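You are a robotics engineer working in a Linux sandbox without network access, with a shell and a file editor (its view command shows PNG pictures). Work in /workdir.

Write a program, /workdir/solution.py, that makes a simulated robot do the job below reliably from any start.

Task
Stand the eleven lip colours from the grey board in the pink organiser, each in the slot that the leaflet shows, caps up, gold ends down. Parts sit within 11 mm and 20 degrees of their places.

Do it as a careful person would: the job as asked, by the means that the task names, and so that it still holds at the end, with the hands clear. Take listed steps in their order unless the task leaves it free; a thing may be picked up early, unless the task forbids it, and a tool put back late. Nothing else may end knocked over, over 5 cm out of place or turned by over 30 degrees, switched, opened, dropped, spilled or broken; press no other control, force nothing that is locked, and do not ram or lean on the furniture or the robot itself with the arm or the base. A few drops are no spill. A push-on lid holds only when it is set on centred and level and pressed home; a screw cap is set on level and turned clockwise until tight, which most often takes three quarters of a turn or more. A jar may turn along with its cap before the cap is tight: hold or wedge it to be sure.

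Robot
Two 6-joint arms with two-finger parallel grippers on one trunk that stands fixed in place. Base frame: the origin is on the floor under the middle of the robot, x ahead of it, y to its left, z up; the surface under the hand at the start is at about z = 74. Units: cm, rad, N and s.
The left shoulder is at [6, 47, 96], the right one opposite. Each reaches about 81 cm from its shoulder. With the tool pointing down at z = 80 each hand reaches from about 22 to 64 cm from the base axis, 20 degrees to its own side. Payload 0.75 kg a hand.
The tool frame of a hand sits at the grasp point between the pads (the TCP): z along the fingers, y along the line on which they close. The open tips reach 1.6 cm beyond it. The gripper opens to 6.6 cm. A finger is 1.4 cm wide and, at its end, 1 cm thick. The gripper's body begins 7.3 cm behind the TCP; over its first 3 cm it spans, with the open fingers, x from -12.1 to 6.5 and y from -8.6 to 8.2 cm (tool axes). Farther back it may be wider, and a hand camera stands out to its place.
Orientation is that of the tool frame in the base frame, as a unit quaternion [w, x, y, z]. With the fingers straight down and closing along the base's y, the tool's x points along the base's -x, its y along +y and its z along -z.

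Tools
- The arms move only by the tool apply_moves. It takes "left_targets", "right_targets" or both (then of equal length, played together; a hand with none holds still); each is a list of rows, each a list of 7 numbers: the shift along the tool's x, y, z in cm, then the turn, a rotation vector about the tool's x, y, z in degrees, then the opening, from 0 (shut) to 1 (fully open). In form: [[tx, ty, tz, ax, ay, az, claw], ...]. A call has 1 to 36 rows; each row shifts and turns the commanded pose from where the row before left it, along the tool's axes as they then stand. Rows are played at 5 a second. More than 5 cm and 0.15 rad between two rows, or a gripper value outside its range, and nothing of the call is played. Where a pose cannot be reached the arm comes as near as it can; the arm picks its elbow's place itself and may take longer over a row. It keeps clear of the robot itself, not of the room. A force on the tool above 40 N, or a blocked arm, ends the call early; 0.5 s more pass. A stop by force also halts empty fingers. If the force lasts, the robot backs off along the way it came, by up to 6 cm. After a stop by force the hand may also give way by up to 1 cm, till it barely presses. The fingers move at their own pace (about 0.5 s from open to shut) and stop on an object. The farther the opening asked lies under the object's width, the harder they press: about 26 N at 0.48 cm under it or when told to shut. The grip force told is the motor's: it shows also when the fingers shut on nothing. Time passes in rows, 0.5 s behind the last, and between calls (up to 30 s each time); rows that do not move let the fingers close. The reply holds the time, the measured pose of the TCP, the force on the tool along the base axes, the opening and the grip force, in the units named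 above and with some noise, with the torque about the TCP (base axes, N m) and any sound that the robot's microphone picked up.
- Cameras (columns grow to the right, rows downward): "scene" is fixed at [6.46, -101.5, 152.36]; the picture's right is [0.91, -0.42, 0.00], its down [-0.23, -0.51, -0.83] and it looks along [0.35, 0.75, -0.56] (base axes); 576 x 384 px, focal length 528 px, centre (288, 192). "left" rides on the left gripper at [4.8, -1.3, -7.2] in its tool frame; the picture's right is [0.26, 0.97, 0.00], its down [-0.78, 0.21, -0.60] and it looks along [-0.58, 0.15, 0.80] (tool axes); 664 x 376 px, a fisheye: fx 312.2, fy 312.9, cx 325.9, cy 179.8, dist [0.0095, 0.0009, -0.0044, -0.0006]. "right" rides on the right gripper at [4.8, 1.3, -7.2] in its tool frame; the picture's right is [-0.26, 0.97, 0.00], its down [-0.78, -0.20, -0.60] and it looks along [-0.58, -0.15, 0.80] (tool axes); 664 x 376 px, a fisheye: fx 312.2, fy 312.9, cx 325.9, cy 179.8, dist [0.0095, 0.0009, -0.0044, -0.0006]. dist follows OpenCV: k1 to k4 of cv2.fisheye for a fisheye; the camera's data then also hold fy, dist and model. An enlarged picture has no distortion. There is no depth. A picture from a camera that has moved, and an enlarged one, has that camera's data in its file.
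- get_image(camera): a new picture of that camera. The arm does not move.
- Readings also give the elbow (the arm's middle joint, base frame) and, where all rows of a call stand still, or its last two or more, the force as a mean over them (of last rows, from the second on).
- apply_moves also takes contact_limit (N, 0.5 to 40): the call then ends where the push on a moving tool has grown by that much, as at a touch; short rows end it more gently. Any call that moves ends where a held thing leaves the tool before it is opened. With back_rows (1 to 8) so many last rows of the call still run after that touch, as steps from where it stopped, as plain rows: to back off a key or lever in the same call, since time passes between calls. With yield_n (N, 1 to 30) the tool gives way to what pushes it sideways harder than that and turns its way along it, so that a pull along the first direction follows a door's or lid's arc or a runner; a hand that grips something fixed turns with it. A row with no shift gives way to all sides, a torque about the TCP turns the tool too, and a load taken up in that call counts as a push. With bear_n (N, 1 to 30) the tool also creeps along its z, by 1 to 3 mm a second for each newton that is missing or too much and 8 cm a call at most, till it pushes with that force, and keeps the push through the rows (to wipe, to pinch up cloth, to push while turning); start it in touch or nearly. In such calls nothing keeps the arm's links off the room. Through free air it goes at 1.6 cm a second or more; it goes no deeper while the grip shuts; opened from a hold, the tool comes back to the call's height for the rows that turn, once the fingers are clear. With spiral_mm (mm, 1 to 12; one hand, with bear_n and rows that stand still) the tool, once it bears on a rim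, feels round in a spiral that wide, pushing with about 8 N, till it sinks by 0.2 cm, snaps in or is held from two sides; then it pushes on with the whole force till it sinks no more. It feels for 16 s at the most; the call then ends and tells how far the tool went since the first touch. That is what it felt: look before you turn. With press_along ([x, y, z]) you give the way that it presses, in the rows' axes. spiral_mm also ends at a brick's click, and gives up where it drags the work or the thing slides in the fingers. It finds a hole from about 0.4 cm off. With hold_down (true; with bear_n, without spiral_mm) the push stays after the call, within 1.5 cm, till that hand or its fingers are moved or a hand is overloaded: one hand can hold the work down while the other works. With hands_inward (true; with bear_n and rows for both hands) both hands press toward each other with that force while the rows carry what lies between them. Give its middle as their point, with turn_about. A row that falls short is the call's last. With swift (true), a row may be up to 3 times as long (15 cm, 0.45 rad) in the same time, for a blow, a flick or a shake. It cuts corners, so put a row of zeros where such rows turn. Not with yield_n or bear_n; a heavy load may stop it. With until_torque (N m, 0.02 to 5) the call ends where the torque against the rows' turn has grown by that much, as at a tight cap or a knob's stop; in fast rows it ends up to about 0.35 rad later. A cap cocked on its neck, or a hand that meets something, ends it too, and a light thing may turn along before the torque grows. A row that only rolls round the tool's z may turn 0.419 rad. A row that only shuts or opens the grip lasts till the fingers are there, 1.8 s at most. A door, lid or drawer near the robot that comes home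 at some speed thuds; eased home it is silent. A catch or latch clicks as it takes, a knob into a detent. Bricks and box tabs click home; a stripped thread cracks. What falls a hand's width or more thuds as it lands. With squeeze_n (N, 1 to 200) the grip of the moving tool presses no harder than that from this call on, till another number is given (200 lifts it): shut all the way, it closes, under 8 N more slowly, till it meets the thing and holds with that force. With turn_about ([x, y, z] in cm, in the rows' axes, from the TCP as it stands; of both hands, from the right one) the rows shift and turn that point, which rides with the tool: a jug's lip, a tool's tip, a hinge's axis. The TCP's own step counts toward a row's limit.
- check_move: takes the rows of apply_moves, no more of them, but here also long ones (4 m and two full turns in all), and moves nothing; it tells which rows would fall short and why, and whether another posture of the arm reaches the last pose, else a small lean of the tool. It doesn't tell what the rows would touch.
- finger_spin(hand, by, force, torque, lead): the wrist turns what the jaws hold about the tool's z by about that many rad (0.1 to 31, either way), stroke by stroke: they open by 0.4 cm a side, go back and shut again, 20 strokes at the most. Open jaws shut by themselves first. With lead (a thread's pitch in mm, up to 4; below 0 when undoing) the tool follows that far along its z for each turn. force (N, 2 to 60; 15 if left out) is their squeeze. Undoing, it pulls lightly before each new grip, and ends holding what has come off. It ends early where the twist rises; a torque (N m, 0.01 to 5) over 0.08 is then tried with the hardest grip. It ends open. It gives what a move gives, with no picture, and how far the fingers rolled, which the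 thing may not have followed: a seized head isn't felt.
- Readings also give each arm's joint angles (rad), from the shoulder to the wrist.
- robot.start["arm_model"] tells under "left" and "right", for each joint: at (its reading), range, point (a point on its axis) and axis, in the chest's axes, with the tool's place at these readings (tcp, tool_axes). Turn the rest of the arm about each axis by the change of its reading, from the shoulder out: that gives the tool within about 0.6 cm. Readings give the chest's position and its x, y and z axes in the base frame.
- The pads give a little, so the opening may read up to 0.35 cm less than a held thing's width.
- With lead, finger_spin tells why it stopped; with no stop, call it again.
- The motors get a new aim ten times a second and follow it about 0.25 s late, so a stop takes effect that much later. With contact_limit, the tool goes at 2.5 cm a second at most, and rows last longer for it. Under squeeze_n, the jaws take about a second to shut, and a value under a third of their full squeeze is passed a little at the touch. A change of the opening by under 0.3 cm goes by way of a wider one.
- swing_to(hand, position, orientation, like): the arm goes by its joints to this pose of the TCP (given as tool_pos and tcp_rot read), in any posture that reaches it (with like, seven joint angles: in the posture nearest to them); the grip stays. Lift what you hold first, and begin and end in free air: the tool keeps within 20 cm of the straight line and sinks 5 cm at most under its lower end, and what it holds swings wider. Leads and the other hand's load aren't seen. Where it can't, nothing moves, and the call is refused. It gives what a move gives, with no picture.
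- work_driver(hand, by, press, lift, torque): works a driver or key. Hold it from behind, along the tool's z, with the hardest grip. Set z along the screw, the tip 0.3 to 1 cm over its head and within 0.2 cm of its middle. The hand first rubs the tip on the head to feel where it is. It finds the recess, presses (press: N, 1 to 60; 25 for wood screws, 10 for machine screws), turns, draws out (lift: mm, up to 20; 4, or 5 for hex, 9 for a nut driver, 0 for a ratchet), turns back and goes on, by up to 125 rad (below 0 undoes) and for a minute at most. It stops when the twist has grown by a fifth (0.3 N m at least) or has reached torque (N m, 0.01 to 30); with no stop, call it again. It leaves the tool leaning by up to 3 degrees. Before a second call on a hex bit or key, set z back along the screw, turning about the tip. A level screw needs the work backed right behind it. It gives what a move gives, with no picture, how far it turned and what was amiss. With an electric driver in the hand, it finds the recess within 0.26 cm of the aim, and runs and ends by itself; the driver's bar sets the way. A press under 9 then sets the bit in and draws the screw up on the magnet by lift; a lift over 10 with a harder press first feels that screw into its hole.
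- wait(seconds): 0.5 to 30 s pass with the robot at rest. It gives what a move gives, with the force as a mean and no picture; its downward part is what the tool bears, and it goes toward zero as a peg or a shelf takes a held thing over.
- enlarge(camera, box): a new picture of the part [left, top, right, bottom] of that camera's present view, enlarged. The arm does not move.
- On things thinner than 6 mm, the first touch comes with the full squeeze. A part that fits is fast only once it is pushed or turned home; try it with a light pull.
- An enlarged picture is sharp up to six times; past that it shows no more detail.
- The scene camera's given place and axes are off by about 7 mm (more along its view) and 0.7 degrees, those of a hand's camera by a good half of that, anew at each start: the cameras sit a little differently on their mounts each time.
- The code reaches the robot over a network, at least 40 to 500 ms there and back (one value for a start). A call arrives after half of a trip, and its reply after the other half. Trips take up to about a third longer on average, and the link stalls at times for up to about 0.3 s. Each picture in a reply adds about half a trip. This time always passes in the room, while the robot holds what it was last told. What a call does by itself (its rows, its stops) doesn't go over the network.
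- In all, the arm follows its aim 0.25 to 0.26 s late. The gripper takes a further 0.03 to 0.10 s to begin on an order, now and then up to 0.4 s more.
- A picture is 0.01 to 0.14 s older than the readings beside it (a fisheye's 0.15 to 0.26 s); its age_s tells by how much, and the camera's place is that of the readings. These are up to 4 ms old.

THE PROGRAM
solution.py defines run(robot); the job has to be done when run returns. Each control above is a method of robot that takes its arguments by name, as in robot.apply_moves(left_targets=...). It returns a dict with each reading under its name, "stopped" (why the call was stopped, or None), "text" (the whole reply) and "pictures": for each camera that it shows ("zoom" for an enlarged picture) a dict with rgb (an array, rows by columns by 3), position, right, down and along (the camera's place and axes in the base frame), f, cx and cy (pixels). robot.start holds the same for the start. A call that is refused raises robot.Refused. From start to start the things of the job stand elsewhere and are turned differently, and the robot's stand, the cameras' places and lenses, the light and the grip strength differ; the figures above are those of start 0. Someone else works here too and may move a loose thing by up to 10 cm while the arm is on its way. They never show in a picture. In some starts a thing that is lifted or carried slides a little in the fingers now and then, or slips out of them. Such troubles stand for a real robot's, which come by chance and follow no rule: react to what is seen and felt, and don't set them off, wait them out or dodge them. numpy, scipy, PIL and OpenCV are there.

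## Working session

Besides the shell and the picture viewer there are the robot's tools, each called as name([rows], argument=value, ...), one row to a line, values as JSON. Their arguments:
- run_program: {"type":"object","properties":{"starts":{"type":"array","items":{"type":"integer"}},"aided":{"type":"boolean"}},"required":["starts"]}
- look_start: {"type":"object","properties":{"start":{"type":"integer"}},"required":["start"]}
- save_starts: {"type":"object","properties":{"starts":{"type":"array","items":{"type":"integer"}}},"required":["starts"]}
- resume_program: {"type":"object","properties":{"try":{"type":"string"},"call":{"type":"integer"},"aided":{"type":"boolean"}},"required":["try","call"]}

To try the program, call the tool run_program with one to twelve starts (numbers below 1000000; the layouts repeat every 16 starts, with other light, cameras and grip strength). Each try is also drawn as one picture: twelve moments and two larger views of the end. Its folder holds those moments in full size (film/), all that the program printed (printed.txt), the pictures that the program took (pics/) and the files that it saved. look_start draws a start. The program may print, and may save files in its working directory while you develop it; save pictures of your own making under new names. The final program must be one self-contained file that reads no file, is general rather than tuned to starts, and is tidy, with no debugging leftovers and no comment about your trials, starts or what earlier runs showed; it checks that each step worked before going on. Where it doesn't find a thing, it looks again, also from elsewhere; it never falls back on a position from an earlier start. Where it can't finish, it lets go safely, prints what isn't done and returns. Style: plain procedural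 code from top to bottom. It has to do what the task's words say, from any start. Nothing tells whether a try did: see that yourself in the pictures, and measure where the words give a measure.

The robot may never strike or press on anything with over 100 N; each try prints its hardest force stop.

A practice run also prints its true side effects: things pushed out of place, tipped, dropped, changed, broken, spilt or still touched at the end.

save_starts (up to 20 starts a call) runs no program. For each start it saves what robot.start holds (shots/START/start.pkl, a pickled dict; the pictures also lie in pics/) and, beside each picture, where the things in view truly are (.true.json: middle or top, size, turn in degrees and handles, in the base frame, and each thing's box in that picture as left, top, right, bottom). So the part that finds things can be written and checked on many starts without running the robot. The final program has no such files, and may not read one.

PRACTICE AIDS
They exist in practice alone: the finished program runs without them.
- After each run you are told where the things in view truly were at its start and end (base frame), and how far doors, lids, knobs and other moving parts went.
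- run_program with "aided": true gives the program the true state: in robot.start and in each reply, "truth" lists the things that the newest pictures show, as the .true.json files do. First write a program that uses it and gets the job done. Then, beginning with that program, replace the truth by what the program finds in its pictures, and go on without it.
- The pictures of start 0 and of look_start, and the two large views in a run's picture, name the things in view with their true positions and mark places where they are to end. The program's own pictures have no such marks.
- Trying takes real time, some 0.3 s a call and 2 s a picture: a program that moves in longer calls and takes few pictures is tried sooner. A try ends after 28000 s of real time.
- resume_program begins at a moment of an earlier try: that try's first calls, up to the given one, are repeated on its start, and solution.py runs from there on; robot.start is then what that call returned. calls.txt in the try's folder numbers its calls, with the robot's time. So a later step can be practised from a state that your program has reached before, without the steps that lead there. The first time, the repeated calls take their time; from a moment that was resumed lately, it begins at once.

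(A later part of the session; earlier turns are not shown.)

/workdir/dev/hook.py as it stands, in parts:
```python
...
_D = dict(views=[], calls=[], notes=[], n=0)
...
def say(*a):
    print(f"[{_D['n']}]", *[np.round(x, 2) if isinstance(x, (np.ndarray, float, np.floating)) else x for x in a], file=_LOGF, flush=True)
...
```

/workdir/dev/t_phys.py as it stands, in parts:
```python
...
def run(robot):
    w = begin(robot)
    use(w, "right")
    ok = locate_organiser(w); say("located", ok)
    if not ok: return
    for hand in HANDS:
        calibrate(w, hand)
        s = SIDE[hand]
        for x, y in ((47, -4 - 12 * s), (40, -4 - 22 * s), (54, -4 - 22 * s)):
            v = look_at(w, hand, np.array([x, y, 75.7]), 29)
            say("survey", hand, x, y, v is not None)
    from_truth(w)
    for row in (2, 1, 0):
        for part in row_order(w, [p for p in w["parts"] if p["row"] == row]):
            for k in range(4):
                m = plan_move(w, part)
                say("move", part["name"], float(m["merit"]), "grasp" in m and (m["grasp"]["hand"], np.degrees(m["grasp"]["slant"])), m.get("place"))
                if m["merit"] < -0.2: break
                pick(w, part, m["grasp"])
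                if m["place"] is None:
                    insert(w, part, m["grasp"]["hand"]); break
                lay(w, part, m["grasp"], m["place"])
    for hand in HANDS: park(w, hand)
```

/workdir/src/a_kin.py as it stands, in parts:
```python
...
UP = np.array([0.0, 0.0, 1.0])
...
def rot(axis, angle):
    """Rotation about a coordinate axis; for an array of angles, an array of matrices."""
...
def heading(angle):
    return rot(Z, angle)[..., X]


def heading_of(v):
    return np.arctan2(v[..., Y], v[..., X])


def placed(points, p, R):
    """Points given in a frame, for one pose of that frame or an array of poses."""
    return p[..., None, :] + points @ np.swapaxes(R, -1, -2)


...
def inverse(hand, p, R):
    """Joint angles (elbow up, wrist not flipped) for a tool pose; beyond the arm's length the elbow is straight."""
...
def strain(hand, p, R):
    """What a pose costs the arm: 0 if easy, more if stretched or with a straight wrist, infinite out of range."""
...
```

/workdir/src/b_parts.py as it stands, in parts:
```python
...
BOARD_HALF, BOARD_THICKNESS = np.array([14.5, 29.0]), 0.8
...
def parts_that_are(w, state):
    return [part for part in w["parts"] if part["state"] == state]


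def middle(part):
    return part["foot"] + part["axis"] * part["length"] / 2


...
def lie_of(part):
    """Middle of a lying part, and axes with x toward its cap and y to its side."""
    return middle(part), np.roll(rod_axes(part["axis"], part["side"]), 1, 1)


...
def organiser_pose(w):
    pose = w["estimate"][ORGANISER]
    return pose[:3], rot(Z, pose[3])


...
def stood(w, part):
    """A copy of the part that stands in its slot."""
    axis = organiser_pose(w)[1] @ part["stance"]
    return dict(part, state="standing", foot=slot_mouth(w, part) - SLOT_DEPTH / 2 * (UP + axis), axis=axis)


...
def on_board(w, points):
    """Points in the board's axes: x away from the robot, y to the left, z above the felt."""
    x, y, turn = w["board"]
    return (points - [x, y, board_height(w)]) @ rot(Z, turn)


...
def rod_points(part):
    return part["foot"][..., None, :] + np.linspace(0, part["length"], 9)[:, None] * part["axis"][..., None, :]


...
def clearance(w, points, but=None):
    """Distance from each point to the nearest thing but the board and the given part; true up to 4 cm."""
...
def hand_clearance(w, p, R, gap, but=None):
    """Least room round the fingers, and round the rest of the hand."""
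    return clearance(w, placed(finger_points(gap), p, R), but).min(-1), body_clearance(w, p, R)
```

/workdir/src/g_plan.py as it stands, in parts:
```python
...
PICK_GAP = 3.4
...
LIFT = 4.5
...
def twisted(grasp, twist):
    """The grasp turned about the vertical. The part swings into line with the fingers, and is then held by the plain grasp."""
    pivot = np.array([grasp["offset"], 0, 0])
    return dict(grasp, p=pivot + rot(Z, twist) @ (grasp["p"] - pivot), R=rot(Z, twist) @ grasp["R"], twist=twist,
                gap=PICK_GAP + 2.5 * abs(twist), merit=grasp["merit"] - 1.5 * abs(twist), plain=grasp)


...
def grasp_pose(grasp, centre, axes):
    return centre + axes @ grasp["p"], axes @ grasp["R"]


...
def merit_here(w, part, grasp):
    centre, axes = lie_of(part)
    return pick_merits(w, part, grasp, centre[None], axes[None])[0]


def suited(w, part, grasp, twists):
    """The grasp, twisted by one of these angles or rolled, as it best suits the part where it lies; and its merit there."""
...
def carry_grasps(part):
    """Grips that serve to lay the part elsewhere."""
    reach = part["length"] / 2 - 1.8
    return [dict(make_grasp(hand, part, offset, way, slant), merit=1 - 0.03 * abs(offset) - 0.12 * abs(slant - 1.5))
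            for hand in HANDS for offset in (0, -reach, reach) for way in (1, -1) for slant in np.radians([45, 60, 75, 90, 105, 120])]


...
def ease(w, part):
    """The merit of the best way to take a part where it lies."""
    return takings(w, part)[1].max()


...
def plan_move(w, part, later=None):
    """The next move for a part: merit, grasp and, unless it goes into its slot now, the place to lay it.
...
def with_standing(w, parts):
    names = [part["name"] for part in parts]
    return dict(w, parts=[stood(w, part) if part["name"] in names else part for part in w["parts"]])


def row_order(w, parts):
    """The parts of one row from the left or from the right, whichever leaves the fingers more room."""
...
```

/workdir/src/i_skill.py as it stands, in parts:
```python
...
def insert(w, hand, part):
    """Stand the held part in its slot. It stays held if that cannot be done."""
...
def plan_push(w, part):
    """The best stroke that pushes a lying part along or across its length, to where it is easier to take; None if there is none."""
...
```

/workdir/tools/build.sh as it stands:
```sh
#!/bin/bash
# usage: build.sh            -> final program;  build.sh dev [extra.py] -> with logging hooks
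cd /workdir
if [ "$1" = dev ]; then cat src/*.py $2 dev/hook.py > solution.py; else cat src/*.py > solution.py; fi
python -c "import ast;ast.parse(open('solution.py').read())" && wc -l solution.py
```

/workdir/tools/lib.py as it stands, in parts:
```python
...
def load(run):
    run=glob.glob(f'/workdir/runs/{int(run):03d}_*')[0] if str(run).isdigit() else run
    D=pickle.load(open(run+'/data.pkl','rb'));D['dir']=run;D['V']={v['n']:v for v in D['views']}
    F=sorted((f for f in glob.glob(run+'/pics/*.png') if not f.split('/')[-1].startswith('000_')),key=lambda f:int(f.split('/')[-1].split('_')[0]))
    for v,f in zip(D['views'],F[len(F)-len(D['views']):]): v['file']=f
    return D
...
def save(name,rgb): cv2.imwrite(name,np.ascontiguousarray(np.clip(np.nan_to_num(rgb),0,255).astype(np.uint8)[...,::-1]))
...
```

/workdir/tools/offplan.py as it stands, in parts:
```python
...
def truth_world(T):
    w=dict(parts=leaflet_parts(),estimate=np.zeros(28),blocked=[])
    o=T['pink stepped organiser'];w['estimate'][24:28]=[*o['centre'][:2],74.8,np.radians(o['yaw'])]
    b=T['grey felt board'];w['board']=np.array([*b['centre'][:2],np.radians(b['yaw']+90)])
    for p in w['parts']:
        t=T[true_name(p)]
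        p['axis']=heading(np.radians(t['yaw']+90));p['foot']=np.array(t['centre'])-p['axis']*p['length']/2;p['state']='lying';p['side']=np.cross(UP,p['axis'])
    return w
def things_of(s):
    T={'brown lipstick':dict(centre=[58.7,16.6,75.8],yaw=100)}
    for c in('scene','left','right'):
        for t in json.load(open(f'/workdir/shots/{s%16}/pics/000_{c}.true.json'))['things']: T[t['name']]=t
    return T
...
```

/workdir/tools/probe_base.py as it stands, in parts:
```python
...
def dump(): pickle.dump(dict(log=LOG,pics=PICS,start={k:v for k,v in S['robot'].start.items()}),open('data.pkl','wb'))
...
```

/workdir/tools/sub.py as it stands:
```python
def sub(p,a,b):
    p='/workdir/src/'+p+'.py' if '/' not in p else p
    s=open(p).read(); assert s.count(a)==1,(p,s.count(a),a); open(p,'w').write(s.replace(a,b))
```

View /workdir/runs/025_start162/film.png

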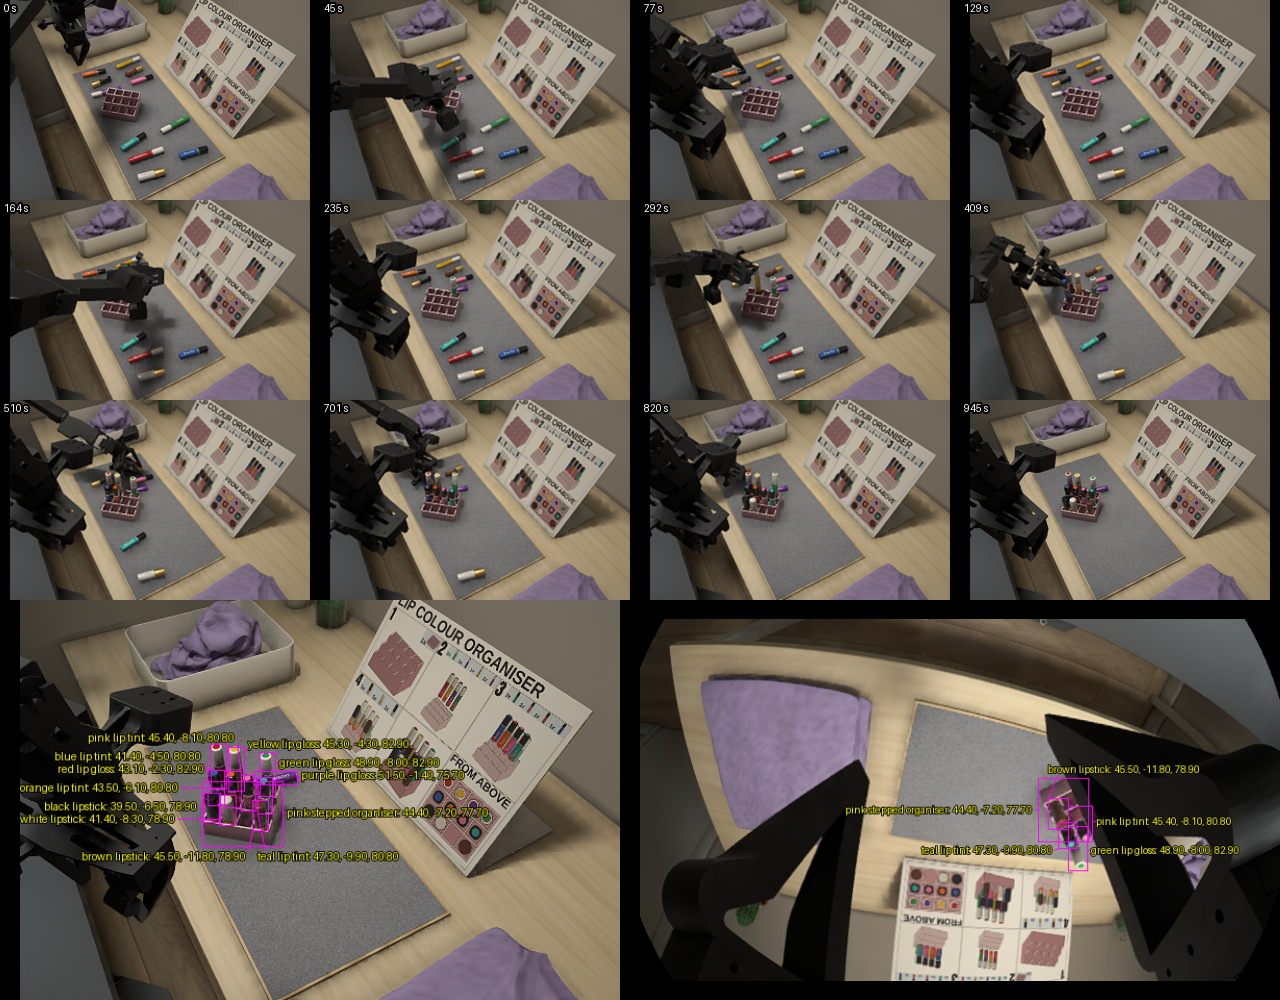

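```bash
cd /workdir && cat tools/lib.py tools/offplan.py; cat > /tmp/dbg.py <<'E'
import sys;sys.path.insert(0,'/workdir/tools')
from lib import *
D=pickle.load(open('/workdir/runs/025_start162/data.pkl','rb'))
for n in (100,476):
    v=[v for v in D['views'] if v['n']>=n][0];w=v['w']
    p=[p for p in w['parts'] if p['name']=='purple gloss'][0]
    print(n,p['state'],middle(p),p['axis'],p['propped'],[q['name'] for q in parts_that_are(w,'standing')],w['blocked'])
    for g0 in carry_grasps(p):
        for tw in (0,-20,20,-35,35):
            g=twisted(g0,np.radians(tw));c,A=lie_of(p);P,R=grasp_pose(g,c[None],A[None])
            s=max(strain(g['hand'],P,R)[0],strain(g['hand'],P+LIFT*UP,R)[0])
            if np.isfinite(s):
                f,b=hand_clearance(w,P,R,g['gap'],p)
                sw=clearance(w,placed(rod_points(g['held']),P,R),p).min()
                if f[0]>-0.5 and b[0]>-0.5: print(g['hand'],round(g['offset'],1),'way',np.sign(g0['R'][0,0]),round(np.degrees(g['slant'])),tw,'strain %.2f f %.2f b %.2f sw %.2f'%(s,f[0],b[0],sw),inverse(g['hand'],P,R)[0].round(2))
E
python /tmp/dbg.py
```

```text
import glob,pickle,sys,json,time
exec(''.join(open(f).read() for f in sorted(glob.glob('/workdir/src/*.py'))),globals())
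np.set_printoptions(precision=2,suppress=True,linewidth=200)
def load(run):
    run=glob.glob(f'/workdir/runs/{int(run):03d}_*')[0] if str(run).isdigit() else run
    D=pickle.load(open(run+'/data.pkl','rb'));D['dir']=run;D['V']={v['n']:v for v in D['views']}
    F=sorted((f for f in glob.glob(run+'/pics/*.png') if not f.split('/')[-1].startswith('000_')),key=lambda f:int(f.split('/')[-1].split('_')[0]))
    for v,f in zip(D['views'],F[len(F)-len(D['views']):]): v['file']=f
    return D
def view_of(D,n,w=None):
    import copy
    v=D['V'][n];view=dict(v['view']);w=copy.deepcopy(w or v['w'])
    view['rgb']=cv2.imread(v['file'])[...,::-1].copy()
    for p in w["parts"]: p.setdefault("stance",UP);p.setdefault("laid",[]);p.setdefault("side",None if p["axis"] is None else np.cross(UP,p["axis"]));p.setdefault("body",p.get("lower"));p.setdefault("propped",False);p.setdefault("roll",0.0);p.setdefault("tumbled",False);w.setdefault("blocked",[])
    for h in HANDS: w[h]['lens']=D['start']['pictures'][h]
    view.setdefault('held',v['w'][view['hand']]['held'])
    return w,aim(w,view)
def save(name,rgb): cv2.imwrite(name,np.ascontiguousarray(np.clip(np.nan_to_num(rgb),0,255).astype(np.uint8)[...,::-1]))
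def sheet(name,ims,cols):
    h=max(i.shape[0] for i in ims);wd=max(i.shape[1] for i in ims)
    out=np.zeros((h*((len(ims)+cols-1)//cols),wd*cols,3),np.float32)
    for k,i in enumerate(ims): out[k//cols*h:k//cols*h+i.shape[0],k%cols*wd:k%cols*wd+i.shape[1]]=i if i.ndim==3 else i[...,None]
    save(name,out)
def true_name(p):
    c,k=p['name'].split();return c+(' lipstick' if k=='lipstick' else ' lip '+k)
def all_truth(D):
    T={}
    for v in D['views'][::-1]: T.update(v['truth'] or {})
    return T
def cal_view(D,n):
    import os
    w=D['V'][n]['w']
    if os.path.exists(D['dir']+'/cal.pkl') and n<57+10*('011' in D['dir']): w=dict(w,**pickle.load(open(D['dir']+'/cal.pkl','rb')))
    return view_of(D,n,w)
SURVEYS=sorted(glob.glob('/workdir/runs/011_*'))+['/workdir/runs/009_start3','/workdir/runs/010_start104']
import sys;sys.path.insert(0,'/workdir/tools')
from lib import *
def true_name(p):
    c,k=p['name'].split();return c+(' lipstick' if k=='lipstick' else ' lip '+k)
def truth_world(T):
    w=dict(parts=leaflet_parts(),estimate=np.zeros(28),blocked=[])
    o=T['pink stepped organiser'];w['estimate'][24:28]=[*o['centre'][:2],74.8,np.radians(o['yaw'])]
    b=T['grey felt board'];w['board']=np.array([*b['centre'][:2],np.radians(b['yaw']+90)])
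    for p in w['parts']:
        t=T[true_name(p)]
        p['axis']=heading(np.radians(t['yaw']+90));p['foot']=np.array(t['centre'])-p['axis']*p['length']/2;p['state']='lying';p['side']=np.cross(UP,p['axis'])
    return w
def things_of(s):
    T={'brown lipstick':dict(centre=[58.7,16.6,75.8],yaw=100)}
    for c in('scene','left','right'):
        for t in json.load(open(f'/workdir/shots/{s%16}/pics/000_{c}.true.json'))['things']: T[t['name']]=t
    return T
def lay(part,m):
    c,t=m['place'];part.update(lying_at(part,c,t),laid=part['laid']+[m['place']]);return f" {m['grasp']['hand'][0]}{'~'*bool(m['grasp']['twist'])}{m['merit']:.1f}>"
if __name__=='__main__':
  for s in map(int,sys.argv[1:]):
    w=truth_world(things_of(s));out=[];t0=time.time();n=0
    for row in(2,1,0):
      for part in row_order(w,[p for p in w['parts'] if p['row']==row]):
        later=with_standing(w,[part])
        for o in w['parts']:
            if o is not part and o['state']=='lying' and norm((middle(o)-slot_mouth(w,part))[:2])<16 and shut_in(w,later,o):
                m=plan_move(w,o,with_standing(w,[p for p in w['parts'] if p['row']>o['row'] or p is part]))
                out.append('EARLY '+o['name'][:3]+(lay(o,m) if m['merit']>0 else ' NONE'));n+=1
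        txt=part['name'][:3]+'['
        for k in range(7):
            m=plan_move(w,part)
            if 'grasp' not in m: txt+='NONE';break
            if m['place'] is None:
                g=m['grasp'];pl=plan_insertion(w,g['hand'],g['held'])
                txt+=f" {g['hand'][0].upper()}{m['merit']:.1f} s{np.degrees(g['slant']):.0f} b{np.degrees(pl['bearing']):.0f} l{np.degrees(pl['lean']):.0f} d{pl['depth']}";break
            txt+=lay(part,m);n+=1
        out.append(txt.replace('[ ','[')+']' if any(x in txt for x in ('-0','-1','0.0','0.1','0.2','0.3','0.4','~','NONE')) else '');part.update(stood(w,part))
    print(s,f'{time.time()-t0:.0f}s n={n}',' '.join(o for o in out if o).replace(' l0','').replace(' d1.6','').replace('0.','.'),flush=True)
100 lying [51.7  -1.5  75.66] [-0.98  0.17  0.  ] False ['green gloss'] []
right 0 way 1.0 75 35 strain 0.27 f -0.04 b -0.16 sw -0.01 [ 0.81  1.18  0.6  -0.11  1.13  0.41]
left 0 way 1.0 60 -35 strain 0.00 f -0.03 b 1.09 sw 3.37 [ 0.82  1.02  0.98 -0.03  0.62  0.06]
left -3.5 way 1.0 60 -35 strain 0.22 f 0.33 b 0.32 sw 1.41 [ 0.78  1.17  0.67  0.    0.77 -0.  ]
476 lying [51.7  -1.5  75.66] [-0.98  0.17  0.  ] False ['red gloss', 'yellow gloss', 'green gloss', 'blue tint', 'orange tint', 'pink tint', 'teal tint', 'black lipstick', 'white lipstick', 'brown lipstick'] []
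```

```bash
cd /workdir && cat > tools/mkcases.py <<'E'
# mkcases.py : worlds in which the next part has been shifted by 3..10 cm to a free place -> /workdir/dev/cases.pkl
import sys;sys.path.insert(0,'/workdir/tools')
from offplan import *
import copy
rng=np.random.default_rng(1);cases=[]
for s in range(16):
    w=truth_world(things_of(s))
    for row in(2,1,0):
        for part in row_order(w,[p for p in w['parts'] if p['row']==row]):
            k=0
            while k<6:
                d=rng.uniform(4,10)*heading(rng.uniform(0,6.283));m=dict(part,foot=part['foot']+d)
                pts=m['foot']+np.linspace(0,m['length'],25)[:,None]*m['axis']
                if clearance(w,pts,part).min()<part['radius']+0.3 or (BOARD_HALF-np.abs(on_board(w,middle(m))[:2])).min()<1.5: continue
                v=copy.deepcopy(w);q=[p for p in v['parts'] if p['name']==part['name']][0];q.update(m)
                cases.append((s,part['name'],v));k+=1
            part.update(stood(w,part))
pickle.dump(cases,open('/workdir/dev/cases.pkl','wb'));print(len(cases))
E
cat > tools/easecases.py <<'E'
import sys;sys.path.insert(0,'/workdir/tools')
from lib import *
cases=pickle.load(open('/workdir/dev/cases.pkl','rb'));t=time.time()
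e=np.array([ease(w,[p for p in w['parts'] if p['name']==n][0]) for s,n,w in cases])
np.save('/workdir/dev/ease.npy',e);print(time.time()-t,[(x,round(np.mean(e<x),3)) for x in (0.45,0.2,0.1,0,-0.2,-0.4,-1)])
E
time python tools/mkcases.py && python tools/easecases.py
```

```text
1056
383.97828340530396 [(0.45, np.float64(0.174)), (0.2, np.float64(0.081)), (0.1, np.float64(0.078)), (0, np.float64(0.073)), (-0.2, np.float64(0.063)), (-0.4, np.float64(0.047)), (-1, np.float64(0.013))]
real	0m32.222s
user	0m32.246s
sys	0m0.080s
```

```bash
cd /workdir && cat > tools/hardcases.py <<'E'
# hardcases.py PART OF : what the planner does with the hard cases
import sys;sys.path.insert(0,'/workdir/tools')
from lib import *
cases=pickle.load(open('/workdir/dev/cases.pkl','rb'));e=np.load('/workdir/dev/ease.npy')
ids=np.flatnonzero(e<0.2)[int(sys.argv[1])::int(sys.argv[2])] if len(sys.argv)==3 else list(map(int,sys.argv[3:]))
for i in ids:
    s,n,w=cases[i];p=[p for p in w['parts'] if p['name']==n][0];t=time.time()
    c=middle(p);loc=(c-organiser_pose(w)[0])@organiser_pose(w)[1];txt=''
    for k in range(3):
        m=plan_move(w,p);g=m.get('grasp')
        txt+=f" move {m['merit']:.2f}"+(f" {g['hand'][0]}{np.degrees(g['slant']):.0f} tw{np.degrees(g['twist']):.0f}" if g else '')
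        st=plan_push(w,p) if m['merit']<0.1 else None
        if not st: break
        txt+=f" PUSH {st['merit']:.2f} {st['hand'][0]} {(middle(st['moved'])-middle(p))[:2].round(0)}";p.update(st['moved'])
    print(i,'L%d'%s,n[:3]+n.split()[1][0],c[:2].round(0),'loc',loc[:2].round(0),'ease %.2f'%e[i],txt,'GIVEUP'*int(m['merit']<-0.4),'WEAK'*int(-0.4<=m['merit']<0),f'{time.time()-t:.0f}s',flush=True)
E
(OMP_NUM_THREADS=1 python tools/hardcases.py 0 2 > /tmp/h0.txt & OMP_NUM_THREADS=1 python tools/hardcases.py 1 2 > /tmp/h1.txt; wait); cat /tmp/h0.txt /tmp/h1.txt | sort -n > dev/hard_base.txt; grep -c GIVEUP dev/hard_base.txt; grep -c WEAK dev/hard_base.txt; wc -l dev/hard_base.txt; grep "GIVEUP\|WEAK" dev/hard_base.txt; grep -c PUSH dev/hard_base.txt
```

```text
15
6
86 dev/hard_base.txt
74 L1 yelg [56.  2.] loc [25. 10.] ease -1.17  move -1.36 l45 tw0 GIVEUP  7s
162 L2 pint [53.  2.] loc [-0. 13.] ease 0.07  move -0.08 l60 tw-20 PUSH 1.49 l [ 3. -0.] move -0.07 l60 tw-20  WEAK 13s
163 L2 pint [57. -6.] loc [ 9. 10.] ease -1.18  move -1.37 r120 tw20 GIVEUP  9s
164 L2 pint [60.  5.] loc [ 3. 20.] ease -0.81  move -0.98 l45 tw0 GIVEUP  9s
165 L2 pint [57. -3.] loc [ 6. 11.] ease -1.12  move -1.31 l45 tw-20 GIVEUP  8s
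166 L2 pint [55. -3.] loc [ 6. 10.] ease -1.37  move -1.57 l45 tw-20 GIVEUP  10s
167 L2 pint [54. -2.] loc [ 3. 10.] ease -0.77  move -0.93 l120 tw-20 GIVEUP  8s
197 L2 brol [58. -0.] loc [ 6. 15.] ease -0.96  move -1.13 l45 tw-20 GIVEUP  14s
360 L5 pint [66.  3.] loc [ 23. -10.] ease -inf  move -inf GIVEUP  11s
542 L8 yelg [55.  2.] loc [-2. 15.] ease -1.03  move -1.21 l45 tw0 GIVEUP  8s
609 L9 purg [41. -4.] loc [-2.  8.] ease 0.12  move -0.00 r45 tw-20  WEAK 2s
695 L10 pint [53. -1.] loc [ 9. -6.] ease -0.53  move -0.69 l45 tw-20 PUSH 0.58 l [ 6. -0.] move -0.37 r60 tw20  WEAK 18s
870 L13 purg [55. -2.] loc [ 9. 10.] ease -0.25  move -0.39 l60 tw0  WEAK 6s
872 L13 purg [51. -1.] loc [5. 9.] ease -0.24  move -0.38 l60 tw-20  WEAK 6s
873 L13 purg [52. -1.] loc [ 6. 10.] ease -0.16  move -0.30 l60 tw-20  WEAK 7s
874 L13 purg [51. -1.] loc [ 5. 10.] ease -0.36  move -0.51 l120 tw0 GIVEUP  7s
875 L13 purg [55. -0.] loc [ 9. 12.] ease -0.42  move -0.57 l60 tw-20 GIVEUP  7s
888 L13 pint [55. -5.] loc [10.  8.] ease -1.50  move -1.70 r120 tw20 GIVEUP  9s
890 L13 pint [53. -2.] loc [7. 9.] ease -0.95  move -1.13 l120 tw-20 GIVEUP  8s
922 L13 brol [65.  5.] loc [16. 19.] ease -inf  move -inf GIVEUP  10s
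935 L14 yelg [59.  5.] loc [-18.  14.] ease -1.14  move -1.33 l45 tw0 GIVEUP  7s
62
```

```bash
cd /workdir && cat > /tmp/tw.py <<'E'
import sys;sys.path.insert(0,'/workdir/tools')
from lib import *
cases=pickle.load(open('/workdir/dev/cases.pkl','rb'))
ids=[int(l.split()[0]) for l in open('/workdir/dev/hard_base.txt') if 'GIVEUP' in l or 'WEAK' in l]
D=pickle.load(open('/workdir/runs/025_start162/data.pkl','rb'))
extra=[(2,'purple gloss',[v for v in D['views'] if v['n']>=n][0]['w']) for n in (100,476)]
for i,(s,n,w) in [(i,cases[i]) for i in ids]+list(enumerate(extra)):
    p=[p for p in w['parts'] if p['name']==n][0];txt=''
    for tw in (0,20,35,50,65):
        best=max(((merit_here(w,p,twisted(g,np.radians(t))),g['hand'][0],round(g['offset']),int(np.sign(g['R'][0,0])),round(np.degrees(g['slant'])),t) for g in carry_grasps(p) for t in {tw,-tw}))
        txt+=' | %.2f %s o%d w%d s%d t%d'%best
    print(i,n[:3],middle(p)[:2].round(0),round(np.degrees(heading_of(p['axis']))),txt,flush=True)
E
python /tmp/tw.py
```

```text
74 yel [56.  2.] 3  | -1.17 l o-4 w-1 s45 t0 | -1.18 r o-4 w-1 s45 t20 | -1.42 l o-4 w-1 s60 t-35 | -0.97 l o4 w-1 s45 t-50 | 0.79 l o4 w-1 s45 t-65
162 pin [53.  2.] -3  | -0.73 l o0 w-1 s60 t0 | 0.07 l o3 w-1 s60 t-20 | 0.94 l o3 w-1 s60 t-35 | 0.92 l o0 w-1 s60 t-50 | 1.00 l o-3 w-1 s60 t-65
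163 pin [57. -6.] -3  | -2.07 r o0 w1 s120 t0 | -1.18 r o3 w1 s120 t20 | -0.69 r o3 w-1 s60 t35 | -0.70 r o0 w-1 s60 t50 | -0.92 r o3 w-1 s45 t65
164 pin [60.  5.] -3  | -0.81 l o0 w-1 s45 t0 | -1.26 l o-3 w-1 s45 t-20 | -1.28 l o-3 w-1 s60 t-35 | -1.16 l o-3 w1 s120 t-50 | -1.39 l o-3 w-1 s45 t-65
165 pin [57. -3.] -3  | -2.77 r o-3 w-1 s60 t0 | -1.12 l o0 w-1 s45 t-20 | -1.08 l o0 w-1 s45 t-35 | -0.29 l o0 w-1 s45 t-50 | 0.22 l o-3 w-1 s45 t-65
166 pin [55. -3.] -3  | -1.90 r o0 w1 s120 t0 | -1.37 l o0 w-1 s45 t-20 | -1.09 l o0 w-1 s45 t-35 | 0.29 l o3 w-1 s45 t-50 | 0.18 l o0 w-1 s45 t-65
167 pin [54. -2.] -3  | -1.78 r o-3 w-1 s45 t0 | -0.77 l o0 w1 s120 t-20 | -0.49 l o0 w1 s120 t-35 | 0.36 l o3 w-1 s45 t-50 | 0.55 l o0 w-1 s45 t-65
197 bro [58. -0.] -170  | -3.17 r o2 w1 s45 t0 | -0.96 l o2 w1 s45 t-20 | 0.84 l o-2 w1 s45 t-35 | 0.89 l o-2 w1 s45 t-50 | 0.94 l o0 w1 s45 t-65
360 pin [66.  3.] 0  | -inf r o3 w1 s120 t0 | -inf r o3 w1 s120 t20 | 0.81 l o-3 w-1 s45 t-35 | -inf r o3 w1 s120 t50 | -inf r o3 w1 s120 t65
542 yel [55.  2.] 4  | -1.03 l o0 w-1 s45 t0 | -1.07 r o-4 w-1 s45 t20 | -1.76 r o-4 w-1 s60 t35 | -1.86 l o4 w-1 s60 t-50 | -0.19 l o4 w-1 s45 t-65
609 pur [41. -4.] 169  | 0.01 r o-4 w1 s90 t0 | 0.12 r o4 w1 s45 t-20 | -0.20 l o0 w1 s60 t-35 | -0.54 l o4 w1 s105 t50 | -0.95 r o-4 w-1 s75 t-65
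695 pin [53. -1.] -1  | -1.48 r o-3 w-1 s45 t0 | -0.53 l o-3 w-1 s45 t-20 | -0.26 l o-3 w1 s120 t-35 | 0.04 l o3 w-1 s60 t-50 | 0.97 l o0 w-1 s60 t-65
870 pur [55. -2.] 171  | -0.25 l o4 w1 s60 t0 | -0.45 l o0 w1 s60 t-20 | -0.49 l o0 w1 s60 t-35 | 0.15 l o4 w-1 s120 t-50 | 0.99 l o4 w1 s60 t-65
872 pur [51. -1.] 171  | -0.79 l o0 w1 s60 t0 | -0.24 l o0 w1 s60 t-20 | 0.44 l o-4 w1 s60 t-35 | 0.08 l o-4 w1 s60 t-50 | 1.00 l o0 w1 s60 t-65
873 pur [52. -1.] 171  | -0.44 l o0 w-1 s120 t0 | -0.16 l o-4 w1 s60 t-20 | -0.22 l o0 w1 s60 t-35 | 0.45 l o0 w-1 s120 t-50 | 0.90 l o0 w-1 s120 t-65
874 pur [51. -1.] 171  | -0.36 l o0 w-1 s120 t0 | -0.50 l o4 w1 s45 t-20 | -0.20 l o-4 w1 s60 t-35 | 0.28 l o0 w-1 s120 t-50 | 1.00 l o0 w1 s60 t-65
875 pur [55. -0.] 171  | -0.76 l o4 w-1 s120 t0 | -0.42 l o4 w1 s60 t-20 | 0.58 l o4 w1 s60 t-35 | 1.00 l o4 w1 s60 t-50 | 0.63 l o4 w1 s60 t-65
888 pin [55. -5.] -3  | -1.90 r o0 w-1 s60 t0 | -1.50 r o3 w1 s120 t20 | -1.01 l o0 w-1 s45 t-35 | -0.74 l o0 w-1 s45 t-50 | 0.41 l o0 w-1 s45 t-65
890 pin [53. -2.] -3  | -1.68 r o-3 w-1 s60 t0 | -0.95 l o-3 w1 s120 t-20 | -0.80 l o0 w-1 s60 t-35 | 0.55 l o3 w-1 s45 t-50 | 0.91 l o3 w-1 s45 t-65
922 bro [65.  5.] -170  | -inf r o2 w1 s120 t0 | -inf r o2 w1 s120 t20 | 0.93 l o2 w1 s45 t-35 | 0.91 l o2 w1 s45 t-50 | 0.91 l o2 w1 s45 t-65
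935 yel [59.  5.] 4  | -1.14 l o-4 w-1 s45 t0 | -1.16 l o-4 w-1 s45 t-20 | -2.08 l o-4 w-1 s60 t-35 | -2.10 l o4 w-1 s45 t-50 | -0.45 l o4 w-1 s45 t-65
0 pur [52. -1.] 170  | -1.40 l o-4 w1 s45 t0 | -1.06 l o-4 w1 s45 t-20 | -0.11 l o0 w1 s60 t-35 | -0.02 l o0 w1 s60 t-50 | 0.35 l o0 w-1 s120 t-65
1 pur [52. -1.] 170  | -1.82 l o0 w1 s45 t0 | -1.06 l o-4 w1 s45 t-20 | -0.81 l o0 w1 s60 t-35 | -0.03 l o-4 w1 s45 t-50 | 0.94 l o-4 w1 s45 t-65
```

```bash
cd /workdir && cat tools/sub.py && python - <<'E'
import sys;sys.path.insert(0,'tools')
from sub import sub
sub('g_plan','''    return dict(grasp, p=pivot + rot(Z, twist) @ (grasp["p"] - pivot), R=rot(Z, twist) @ grasp["R"], twist=twist,
                gap=PICK_GAP + 2.5 * abs(twist), merit=grasp["merit"] - 1.5 * abs(twist), plain=grasp)''',
'''    return dict(grasp, p=pivot + rot(Z, twist) @ (grasp["p"] - pivot), R=rot(Z, twist) @ grasp["R"], twist=twist, plain=grasp,
                gap=PICK_GAP + 2.65 * np.tan(abs(twist)), merit=grasp["merit"] - 0.9 * np.sqrt(abs(twist)))''')
sub('g_plan','[0, -20, 20]) for grasp','[0, -20, 20, -35, 35, -50, 50]) for grasp')
E
python - <<'E'
import re
s=open('/workdir/tools/hardcases.py').read()
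s=s.replace("""    for k in range(3):
        m=plan_move(w,p);g""","""    for k in range(4):
        m=plan_move(w,p);g""").replace("        if not st: break\n","""        if not st and m['merit']<-0.4 and 'LATER' not in txt:
            w=with_standing(w,[o for o in w['parts'] if o is not p]);txt+=' LATER';continue
        if not st: break
""")
open('/workdir/tools/hardcases.py','w').write(s)
E
ids=$(grep "GIVEUP\|WEAK" dev/hard_base.txt | cut -d' ' -f1 | tr '\n' ' '); set -- $ids; export OMP_NUM_THREADS=1
(python tools/hardcases.py 0 0 ${@:1:11} > /tmp/h0.txt & python tools/hardcases.py 0 0 ${@:12} > /tmp/h1.txt; wait); cat /tmp/h0.txt /tmp/h1.txt
```

```text
def sub(p,a,b):
    p='/workdir/src/'+p+'.py' if '/' not in p else p
    s=open(p).read(); assert s.count(a)==1,(p,s.count(a),a); open(p,'w').write(s.replace(a,b))
74 L1 yelg [56.  2.] loc [25. 10.] ease -1.17  move -1.15 l45 tw-50 LATER move 0.75 l45 tw0   21s
162 L2 pint [53.  2.] loc [-0. 13.] ease 0.07  move -0.04 l120 tw-50  WEAK 4s
163 L2 pint [57. -6.] loc [ 9. 10.] ease -1.18  move -0.85 r60 tw35 PUSH 0.21 r [0. 3.] move -0.05 l45 tw-50  WEAK 33s
164 L2 pint [60.  5.] loc [ 3. 20.] ease -0.81  move -0.98 l45 tw0 PUSH -0.12 l [ 3. -0.] move -0.05 l60 tw-35  WEAK 36s
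165 L2 pint [57. -3.] loc [ 6. 11.] ease -1.12  move -0.44 l45 tw-50 PUSH -0.04 l [ 3. -0.] move -0.13 r45 tw50  WEAK 33s
166 L2 pint [55. -3.] loc [ 6. 10.] ease -1.37  move -0.13 l45 tw-50  WEAK 16s
167 L2 pint [54. -2.] loc [ 3. 10.] ease -0.77  move -0.13 l45 tw-50 PUSH -0.13 l [ 6. -0.] move -0.02 l45 tw-35  WEAK 22s
197 L2 brol [58. -0.] loc [ 6. 15.] ease -0.96  move 0.03 l45 tw-35   6s
360 L5 pint [66.  3.] loc [ 23. -10.] ease -inf  move 0.01 l45 tw-35   4s
542 L8 yelg [55.  2.] loc [-2. 15.] ease -1.03  move -1.21 l45 tw0 LATER move 0.80 l45 tw0   26s
609 L9 purg [41. -4.] loc [-2.  8.] ease 0.12  move -0.02 r45 tw0 PUSH 0.55 l [-3.  1.] move 0.97 r55 tw0   13s
695 L10 pint [53. -1.] loc [ 9. -6.] ease -0.53  move -0.10 l60 tw-50 PUSH 1.15 l [ 6. -0.] move 0.09 l45 tw-35   33s
870 L13 purg [55. -2.] loc [ 9. 10.] ease -0.25  move -0.13 l60 tw-50  WEAK 14s
872 L13 purg [51. -1.] loc [5. 9.] ease -0.24  move 0.01 l60 tw-35   2s
873 L13 purg [52. -1.] loc [ 6. 10.] ease -0.16  move -0.02 l60 tw-50  WEAK 3s
874 L13 purg [51. -1.] loc [ 5. 10.] ease -0.36  move -0.04 l120 tw-50  WEAK 14s
875 L13 purg [55. -0.] loc [ 9. 12.] ease -0.42  move 0.01 l60 tw-35   2s
888 L13 pint [55. -5.] loc [10.  8.] ease -1.50  move -0.90 l45 tw-50 PUSH 0.36 l [ 3. -0.] move 0.04 r60 tw35   23s
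890 L13 pint [53. -2.] loc [7. 9.] ease -0.95  move -0.13 l45 tw-50 PUSH 1.00 l [ 6. -0.] move 0.09 l45 tw-35   22s
922 L13 brol [65.  5.] loc [16. 19.] ease -inf  move 0.09 l45 tw-35   7s
935 L14 yelg [59.  5.] loc [-18.  14.] ease -1.14  move -1.33 l45 tw0 LATER move 0.75 l45 tw0   20s
```

```bash
cd /workdir && cat > dev/t_twist.py <<'E'


# ================= development only: take every part first with a widely twisted grasp
_plan0, _takings0, _twisted0 = plan_move, takings, twisted
def twisted(grasp, twist):
    return dict(_twisted0(grasp, twist), merit=grasp["merit"]) if _D.get("tw") else _twisted0(grasp, twist)
def takings(w, part):
    if not _D.get("tw"): return _takings0(w, part)
    k = [p["name"] for p in w["parts"]].index(part["name"])
    some = [g for g in carry_grasps(part) if k % 3 == 0 or abs(g["slant"] - [0, 0.785, 1.047][k % 3]) < 0.01]
    grasps, merits = zip(*[suited(w, part, grasp, [-_D["tw"], _D["tw"]]) for grasp in some])
    return grasps, np.minimum(merits, [grasp["merit"] for grasp in grasps])
def plan_move(w, part, later=None):
    if later is None and not part["laid"] and not part["tumbled"]:
        _D["tw"] = 35 if len(parts_that_are(w, "standing")) % 3 == 1 else 50
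        move = _plan0(w, part, w)
        _D["tw"] = 0
        if move["merit"] > 0.1:
            say("TWIST", np.degrees(move["grasp"]["twist"]), "offset", move["grasp"]["offset"], "slant", np.degrees(move["grasp"]["slant"]))
            return move
    return _plan0(w, part, later)
E
tools/build.sh dev dev/t_twist.py; grep -n "" runs/025_start163/log.txt | tail -75 | cut -c1-190; cat tools/orgmoves.py; python tools/orgmoves.py 025
```

```text
1974 solution.py
345:[365] set_gap left 0 1.94 0.0s
346:[366] pick black lipstick True held 0.4s
347:[369] nudge 77.25 [-0.09  0.14 -0.12] [-4.2  2.4  2.1] 0.0s
348:[370] nudge 76.55 [ 0.02 -0.01  0.11] [-2.4  3.8  3.5] 0.0s
349:[371] set_gap left 3.4 3.4 0.0s
350:[372] make_move ===== black lipstick lying 0.4s
351:[372] plan_move black lipstick  0.73 right 55.0 None 0.1s
352:[374] set_gap right 3.4 3.44 0.0s
353:[376] fit_rod black lipstick lying 0.61 top [-0.13  0.01 -0.1 ] foot [-0.02  0.01 -0.1 ] T [-0.32  0.06  0.03] 0.4s
354:[378] nudge 77.32 [-0.01 -0.06 -0.09] [-2.8 -5.9  2.3] 0.0s
355:[379] nudge 76.62 [0.02 0.07 0.01] [-4.2 -7.6  2. ] 0.0s
356:[380] set_gap right 0 1.9 0.0s
357:[381] pick black lipstick True held 0.4s
358:[383] fit_organiser 1.54 [0.03 0.   0.  ] 0.12 0.1s
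359:[383] scan lost: [] doubtful 0 0.0s
360:[384] fit_rod black lipstick held 0.58 top [ 0.01 -0.09  0.21] foot [-0.03 -0.21  0.21] T [-0.01 -0.1   0.02] 0.4s
361:[386] come_to_slot True 0.77 [-80.   6.] 1.3 0.0s
362:[387] rims_in_place True 0.0s
363:[387] fit_organiser 0.0 [0. 0. 0.] 0.0 0.0s
364:[388] fit_rod black lipstick held 0.57 top [-0.01 -0.09  0.07] foot [-0.01 -0.02  0.08] T [-0.1  -0.09  0.  ] 0.5s
365:[388] fit_rod black lipstick held 0.62 top [ 0.01 -0.17  0.16] foot [-0.   -0.02  0.16] T [-0.14 -0.12  0.09] 0.4s
366:[389] nudge 79.93 [0.04 0.03 0.17] [-3.3 -2.5  0.2] 0.0s
367:[390] nudge 78.38 [-0.15 -0.01 -0.16] [-2.1 -3.3  1.3] 0.0s
368:[391] nudge 77.53 [ 0.01 -0.07 -0.04] [-2.4 -3.1  1.9] 0.0s
369:[392] nudge 76.73 [ 0.05  0.14 -0.09] [-3.9 -5.2  2.6] 0.0s
370:[393] fit_rod black lipstick held 0.67 top [-0.01  0.02  0.04] foot [-0.02  0.01  0.04] T [-0.1  -0.03  0.16] 0.3s
371:[393] lower_into_slot True 0.3s
372:[394] set_gap right 2.6 2.6 0.0s
373:[396] fit_rod black lipstick standing 0.75 top [-0.16  0.41  0.09] foot [-0.23  0.39  0.09] T [-0.18  0.08  0.14] 0.3s
374:[396] stands black lipstick True [-0.03  0.07] 0.3s
375:[396] make_move ===== black lipstick standing 2.6s
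376:[397] set_gap right 6.6 6.6 0.0s
377:[399] fit_organiser 1.18 [-0.2   0.59 -0.01] -6.23 0.2s
378:[400] fit_rod red gloss standing 0.27 top [-0.29  0.26 -0.65] foot [-0.   -0.35 -0.63] T [-0.27 -0.82 -0.74] 0.3s
379:[400] stands red gloss False [ 0.   -0.01] 0.3s
380:[401] fit_rod yellow gloss standing 0.63 top [ 0.16  0.31 -0.06] foot [ 0.07  0.13 -0.06] T [-0.2   0.11 -0.06] 0.4s
381:[401] stands yellow gloss True [0.02 0.03] 0.4s
382:[402] fit_rod purple gloss standing 0.65 top [ 0.18  0.25 -0.  ] foot [ 0.08  0.08 -0.  ] T [-0.2   0.14 -0.  ] 0.5s
383:[402] stands purple gloss True [0.02 0.03] 0.5s
384:[403] fit_rod green gloss standing 0.66 top [-0.07  0.06  0.  ] foot [-0.15 -0.03  0.01] T [-0.16  0.19  0.  ] 0.3s
385:[403] stands green gloss True [-0.01  0.01] 0.4s
386:[404] fit_rod blue tint standing 0.76 top [-0.15 -0.09 -0.07] foot [-0.05  0.02 -0.06] T [-0.04  0.09 -0.07] 0.4s
387:[404] stands blue tint True [-0.02 -0.01] 0.4s
388:[405] fit_rod orange tint standing 0.74 top [-0.12 -0.02  0.09] foot [-0.18 -0.08  0.09] T [-0.1   0.07  0.09] 0.4s
389:[405] stands orange tint True [-0.02 -0.  ] 0.4s
390:[406] fit_rod pink tint standing 0.69 top [-0.08  0.17  0.04] foot [-0.15  0.05  0.04] T [-0.16  0.11  0.04] 0.4s
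391:[406] stands pink tint True [-0.01  0.02] 0.5s
392:[407] fit_rod teal tint standing 0.77 top [-0.15 -0.03  0.21] foot [-0.12 -0.02  0.21] T [-0.2   0.16  0.21] 0.4s
393:[407] stands teal tint True [-0.02 -0.  ] 0.4s
394:[408] fit_rod black lipstick standing 0.76 top [-0.05  0.01 -0.07] foot [-0.03 -0.29 -0.06] T [-0.11 -0.11 -0.01] 0.3s
395:[408] stands black lipstick True [-0.01  0.  ] 0.3s
396:[409] fit_rod white lipstick standing 0.72 top [-0.01  0.1  -0.45] foot [-0.48 -0.23 -0.42] T [-0.21 -0.03 -0.38] 0.3s
397:[409] stands white lipstick True [-0.    0.02] 0.3s
398:[410] fit_rod brown lipstick standing 0.73 top [-0.01  0.05  0.03] foot [-0.08 -0.02  0.03] T [-0.02  0.2   0.08] 0.3s
399:[410] stands brown lipstick True [-0.    0.01] 0.3s
400:[412] set_gap left 6.6 6.6 0.0s
401:[414] fit_organiser 1.43 [-0.08  0.17  0.  ] -1.04 0.1s
402:[415] fit_rod red gloss standing 0.43 top [-0.26 -2.18 -0.33] foot [-0.23  0.67  0.06] T [-0.38 -1.44 -0.24] 0.4s
403:[415] stands red gloss False [ 0.   -0.01] 0.5s
404:[418] fit_organiser 1.71 [-0.05  0.03  0.  ] 0.37 0.1s
405:[419] fit_rod red gloss standing 0.7 top [-0.23  1.8   0.02] foot [-0.07 -0.25  0.22] T [-0.16  0.04  0.02] 0.3s
406:[419] stands red gloss True [-0.02  0.19] 0.3s
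407:[421] set_gap left 0 0.0 0.0s
408:[423] nudge 88.14 [ 0.14 -0.19  0.03] [-6.5  4.7 -0.8] 0.0s
409:[424] nudge 87.14 [ 0.26  0.44 -0.06] [ 1.5 -1.   1.4] 0.0s
410:[424] begin_stroke True 0.0s
411:[425] nudge 87.14 [ 0.09 -0.02 -0.14] [-6.5  5.4  0.3] 0.0s
412:[426] nudge 87.14 [-0.07 -0.    0.16] [-5.4  3.7 -0.5] 0.0s
413:[427] nudge 87.14 [ 0.1  -0.01  0.03] [-5.   4.  -0.6] 0.0s
414:[428] nudge 87.14 [-0.04  0.13 -1.6 ] [ 7.6 -5.3 -1.2] 0.0s
415:[429] straighten red gloss [-0.02  0.19] True
416:[432] fit_organiser 0.9 [ 0.01 -0.04 -0.  ] -0.0 0.1s
417:[433] fit_rod red gloss standing 0.72 top [ 0.05 -0.17 -0.02] foot [ 0.09 -0.25 -0.02] T [-0.04 -0.06 -0.02] 0.4s
418:[433] stands red gloss True [ 0.01 -0.02] 0.4s
419:[434] END
import sys;sys.path.insert(0,'/workdir/tools')
from lib import *
# when the organiser moved, and the greatest force changes
for d in sorted(glob.glob(f'/workdir/runs/{sys.argv[1]}*')):
    D=pickle.load(open(d+'/data.pkl','rb'));last=None;out=[];F=[]
    for c in D['calls']:
        r=c['r'];T=r.get('truth');T=T['things'] if isinstance(T,dict) else T
        if 'left_wrist_force' in r: F.append((max(norm(np.array(r[h+'_wrist_force'])) for h in HANDS),c['n']))
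        for t in T or []:
            if t['name']=='pink stepped organiser':
                p=np.r_[t['centre'][:2],t['yaw']]
                if last is not None and (norm(p[:2]-last[0][:2])>0.15 or abs(p[2]-last[0][2])>1.1): out.append(f"[{last[1]}-{c['n']}]{p-last[0]}")
                last=(p,c['n'])
    print(d.split('/')[-1],*out,'F',[(round(f),n) for f,n in sorted(F)[-3:]])
025_start160 F [(8, 207), (9, 186), (10, 240)]
025_start161 F [(9, 336), (10, 39), (10, 10)]
025_start162 F [(9, 43), (9, 187), (9, 106)]
025_start163 [396-397][-0.3  0.6 -6. ] F [(9, 8), (9, 428), (10, 45)]
025_start164 F [(10, 63), (10, 429), (10, 341)]
025_start165 F [(10, 321), (10, 22), (10, 211)]
025_start166 F [(9, 41), (10, 376), (10, 22)]
025_start167 F [(10, 382), (10, 13), (11, 91)]
025_start168 F [(9, 302), (9, 237), (9, 235)]
025_start169 F [(10, 92), (10, 89), (11, 93)]
025_start170 F [(9, 66), (10, 194), (10, 197)]
025_start171 F [(10, 163), (11, 41), (11, 427)]
```

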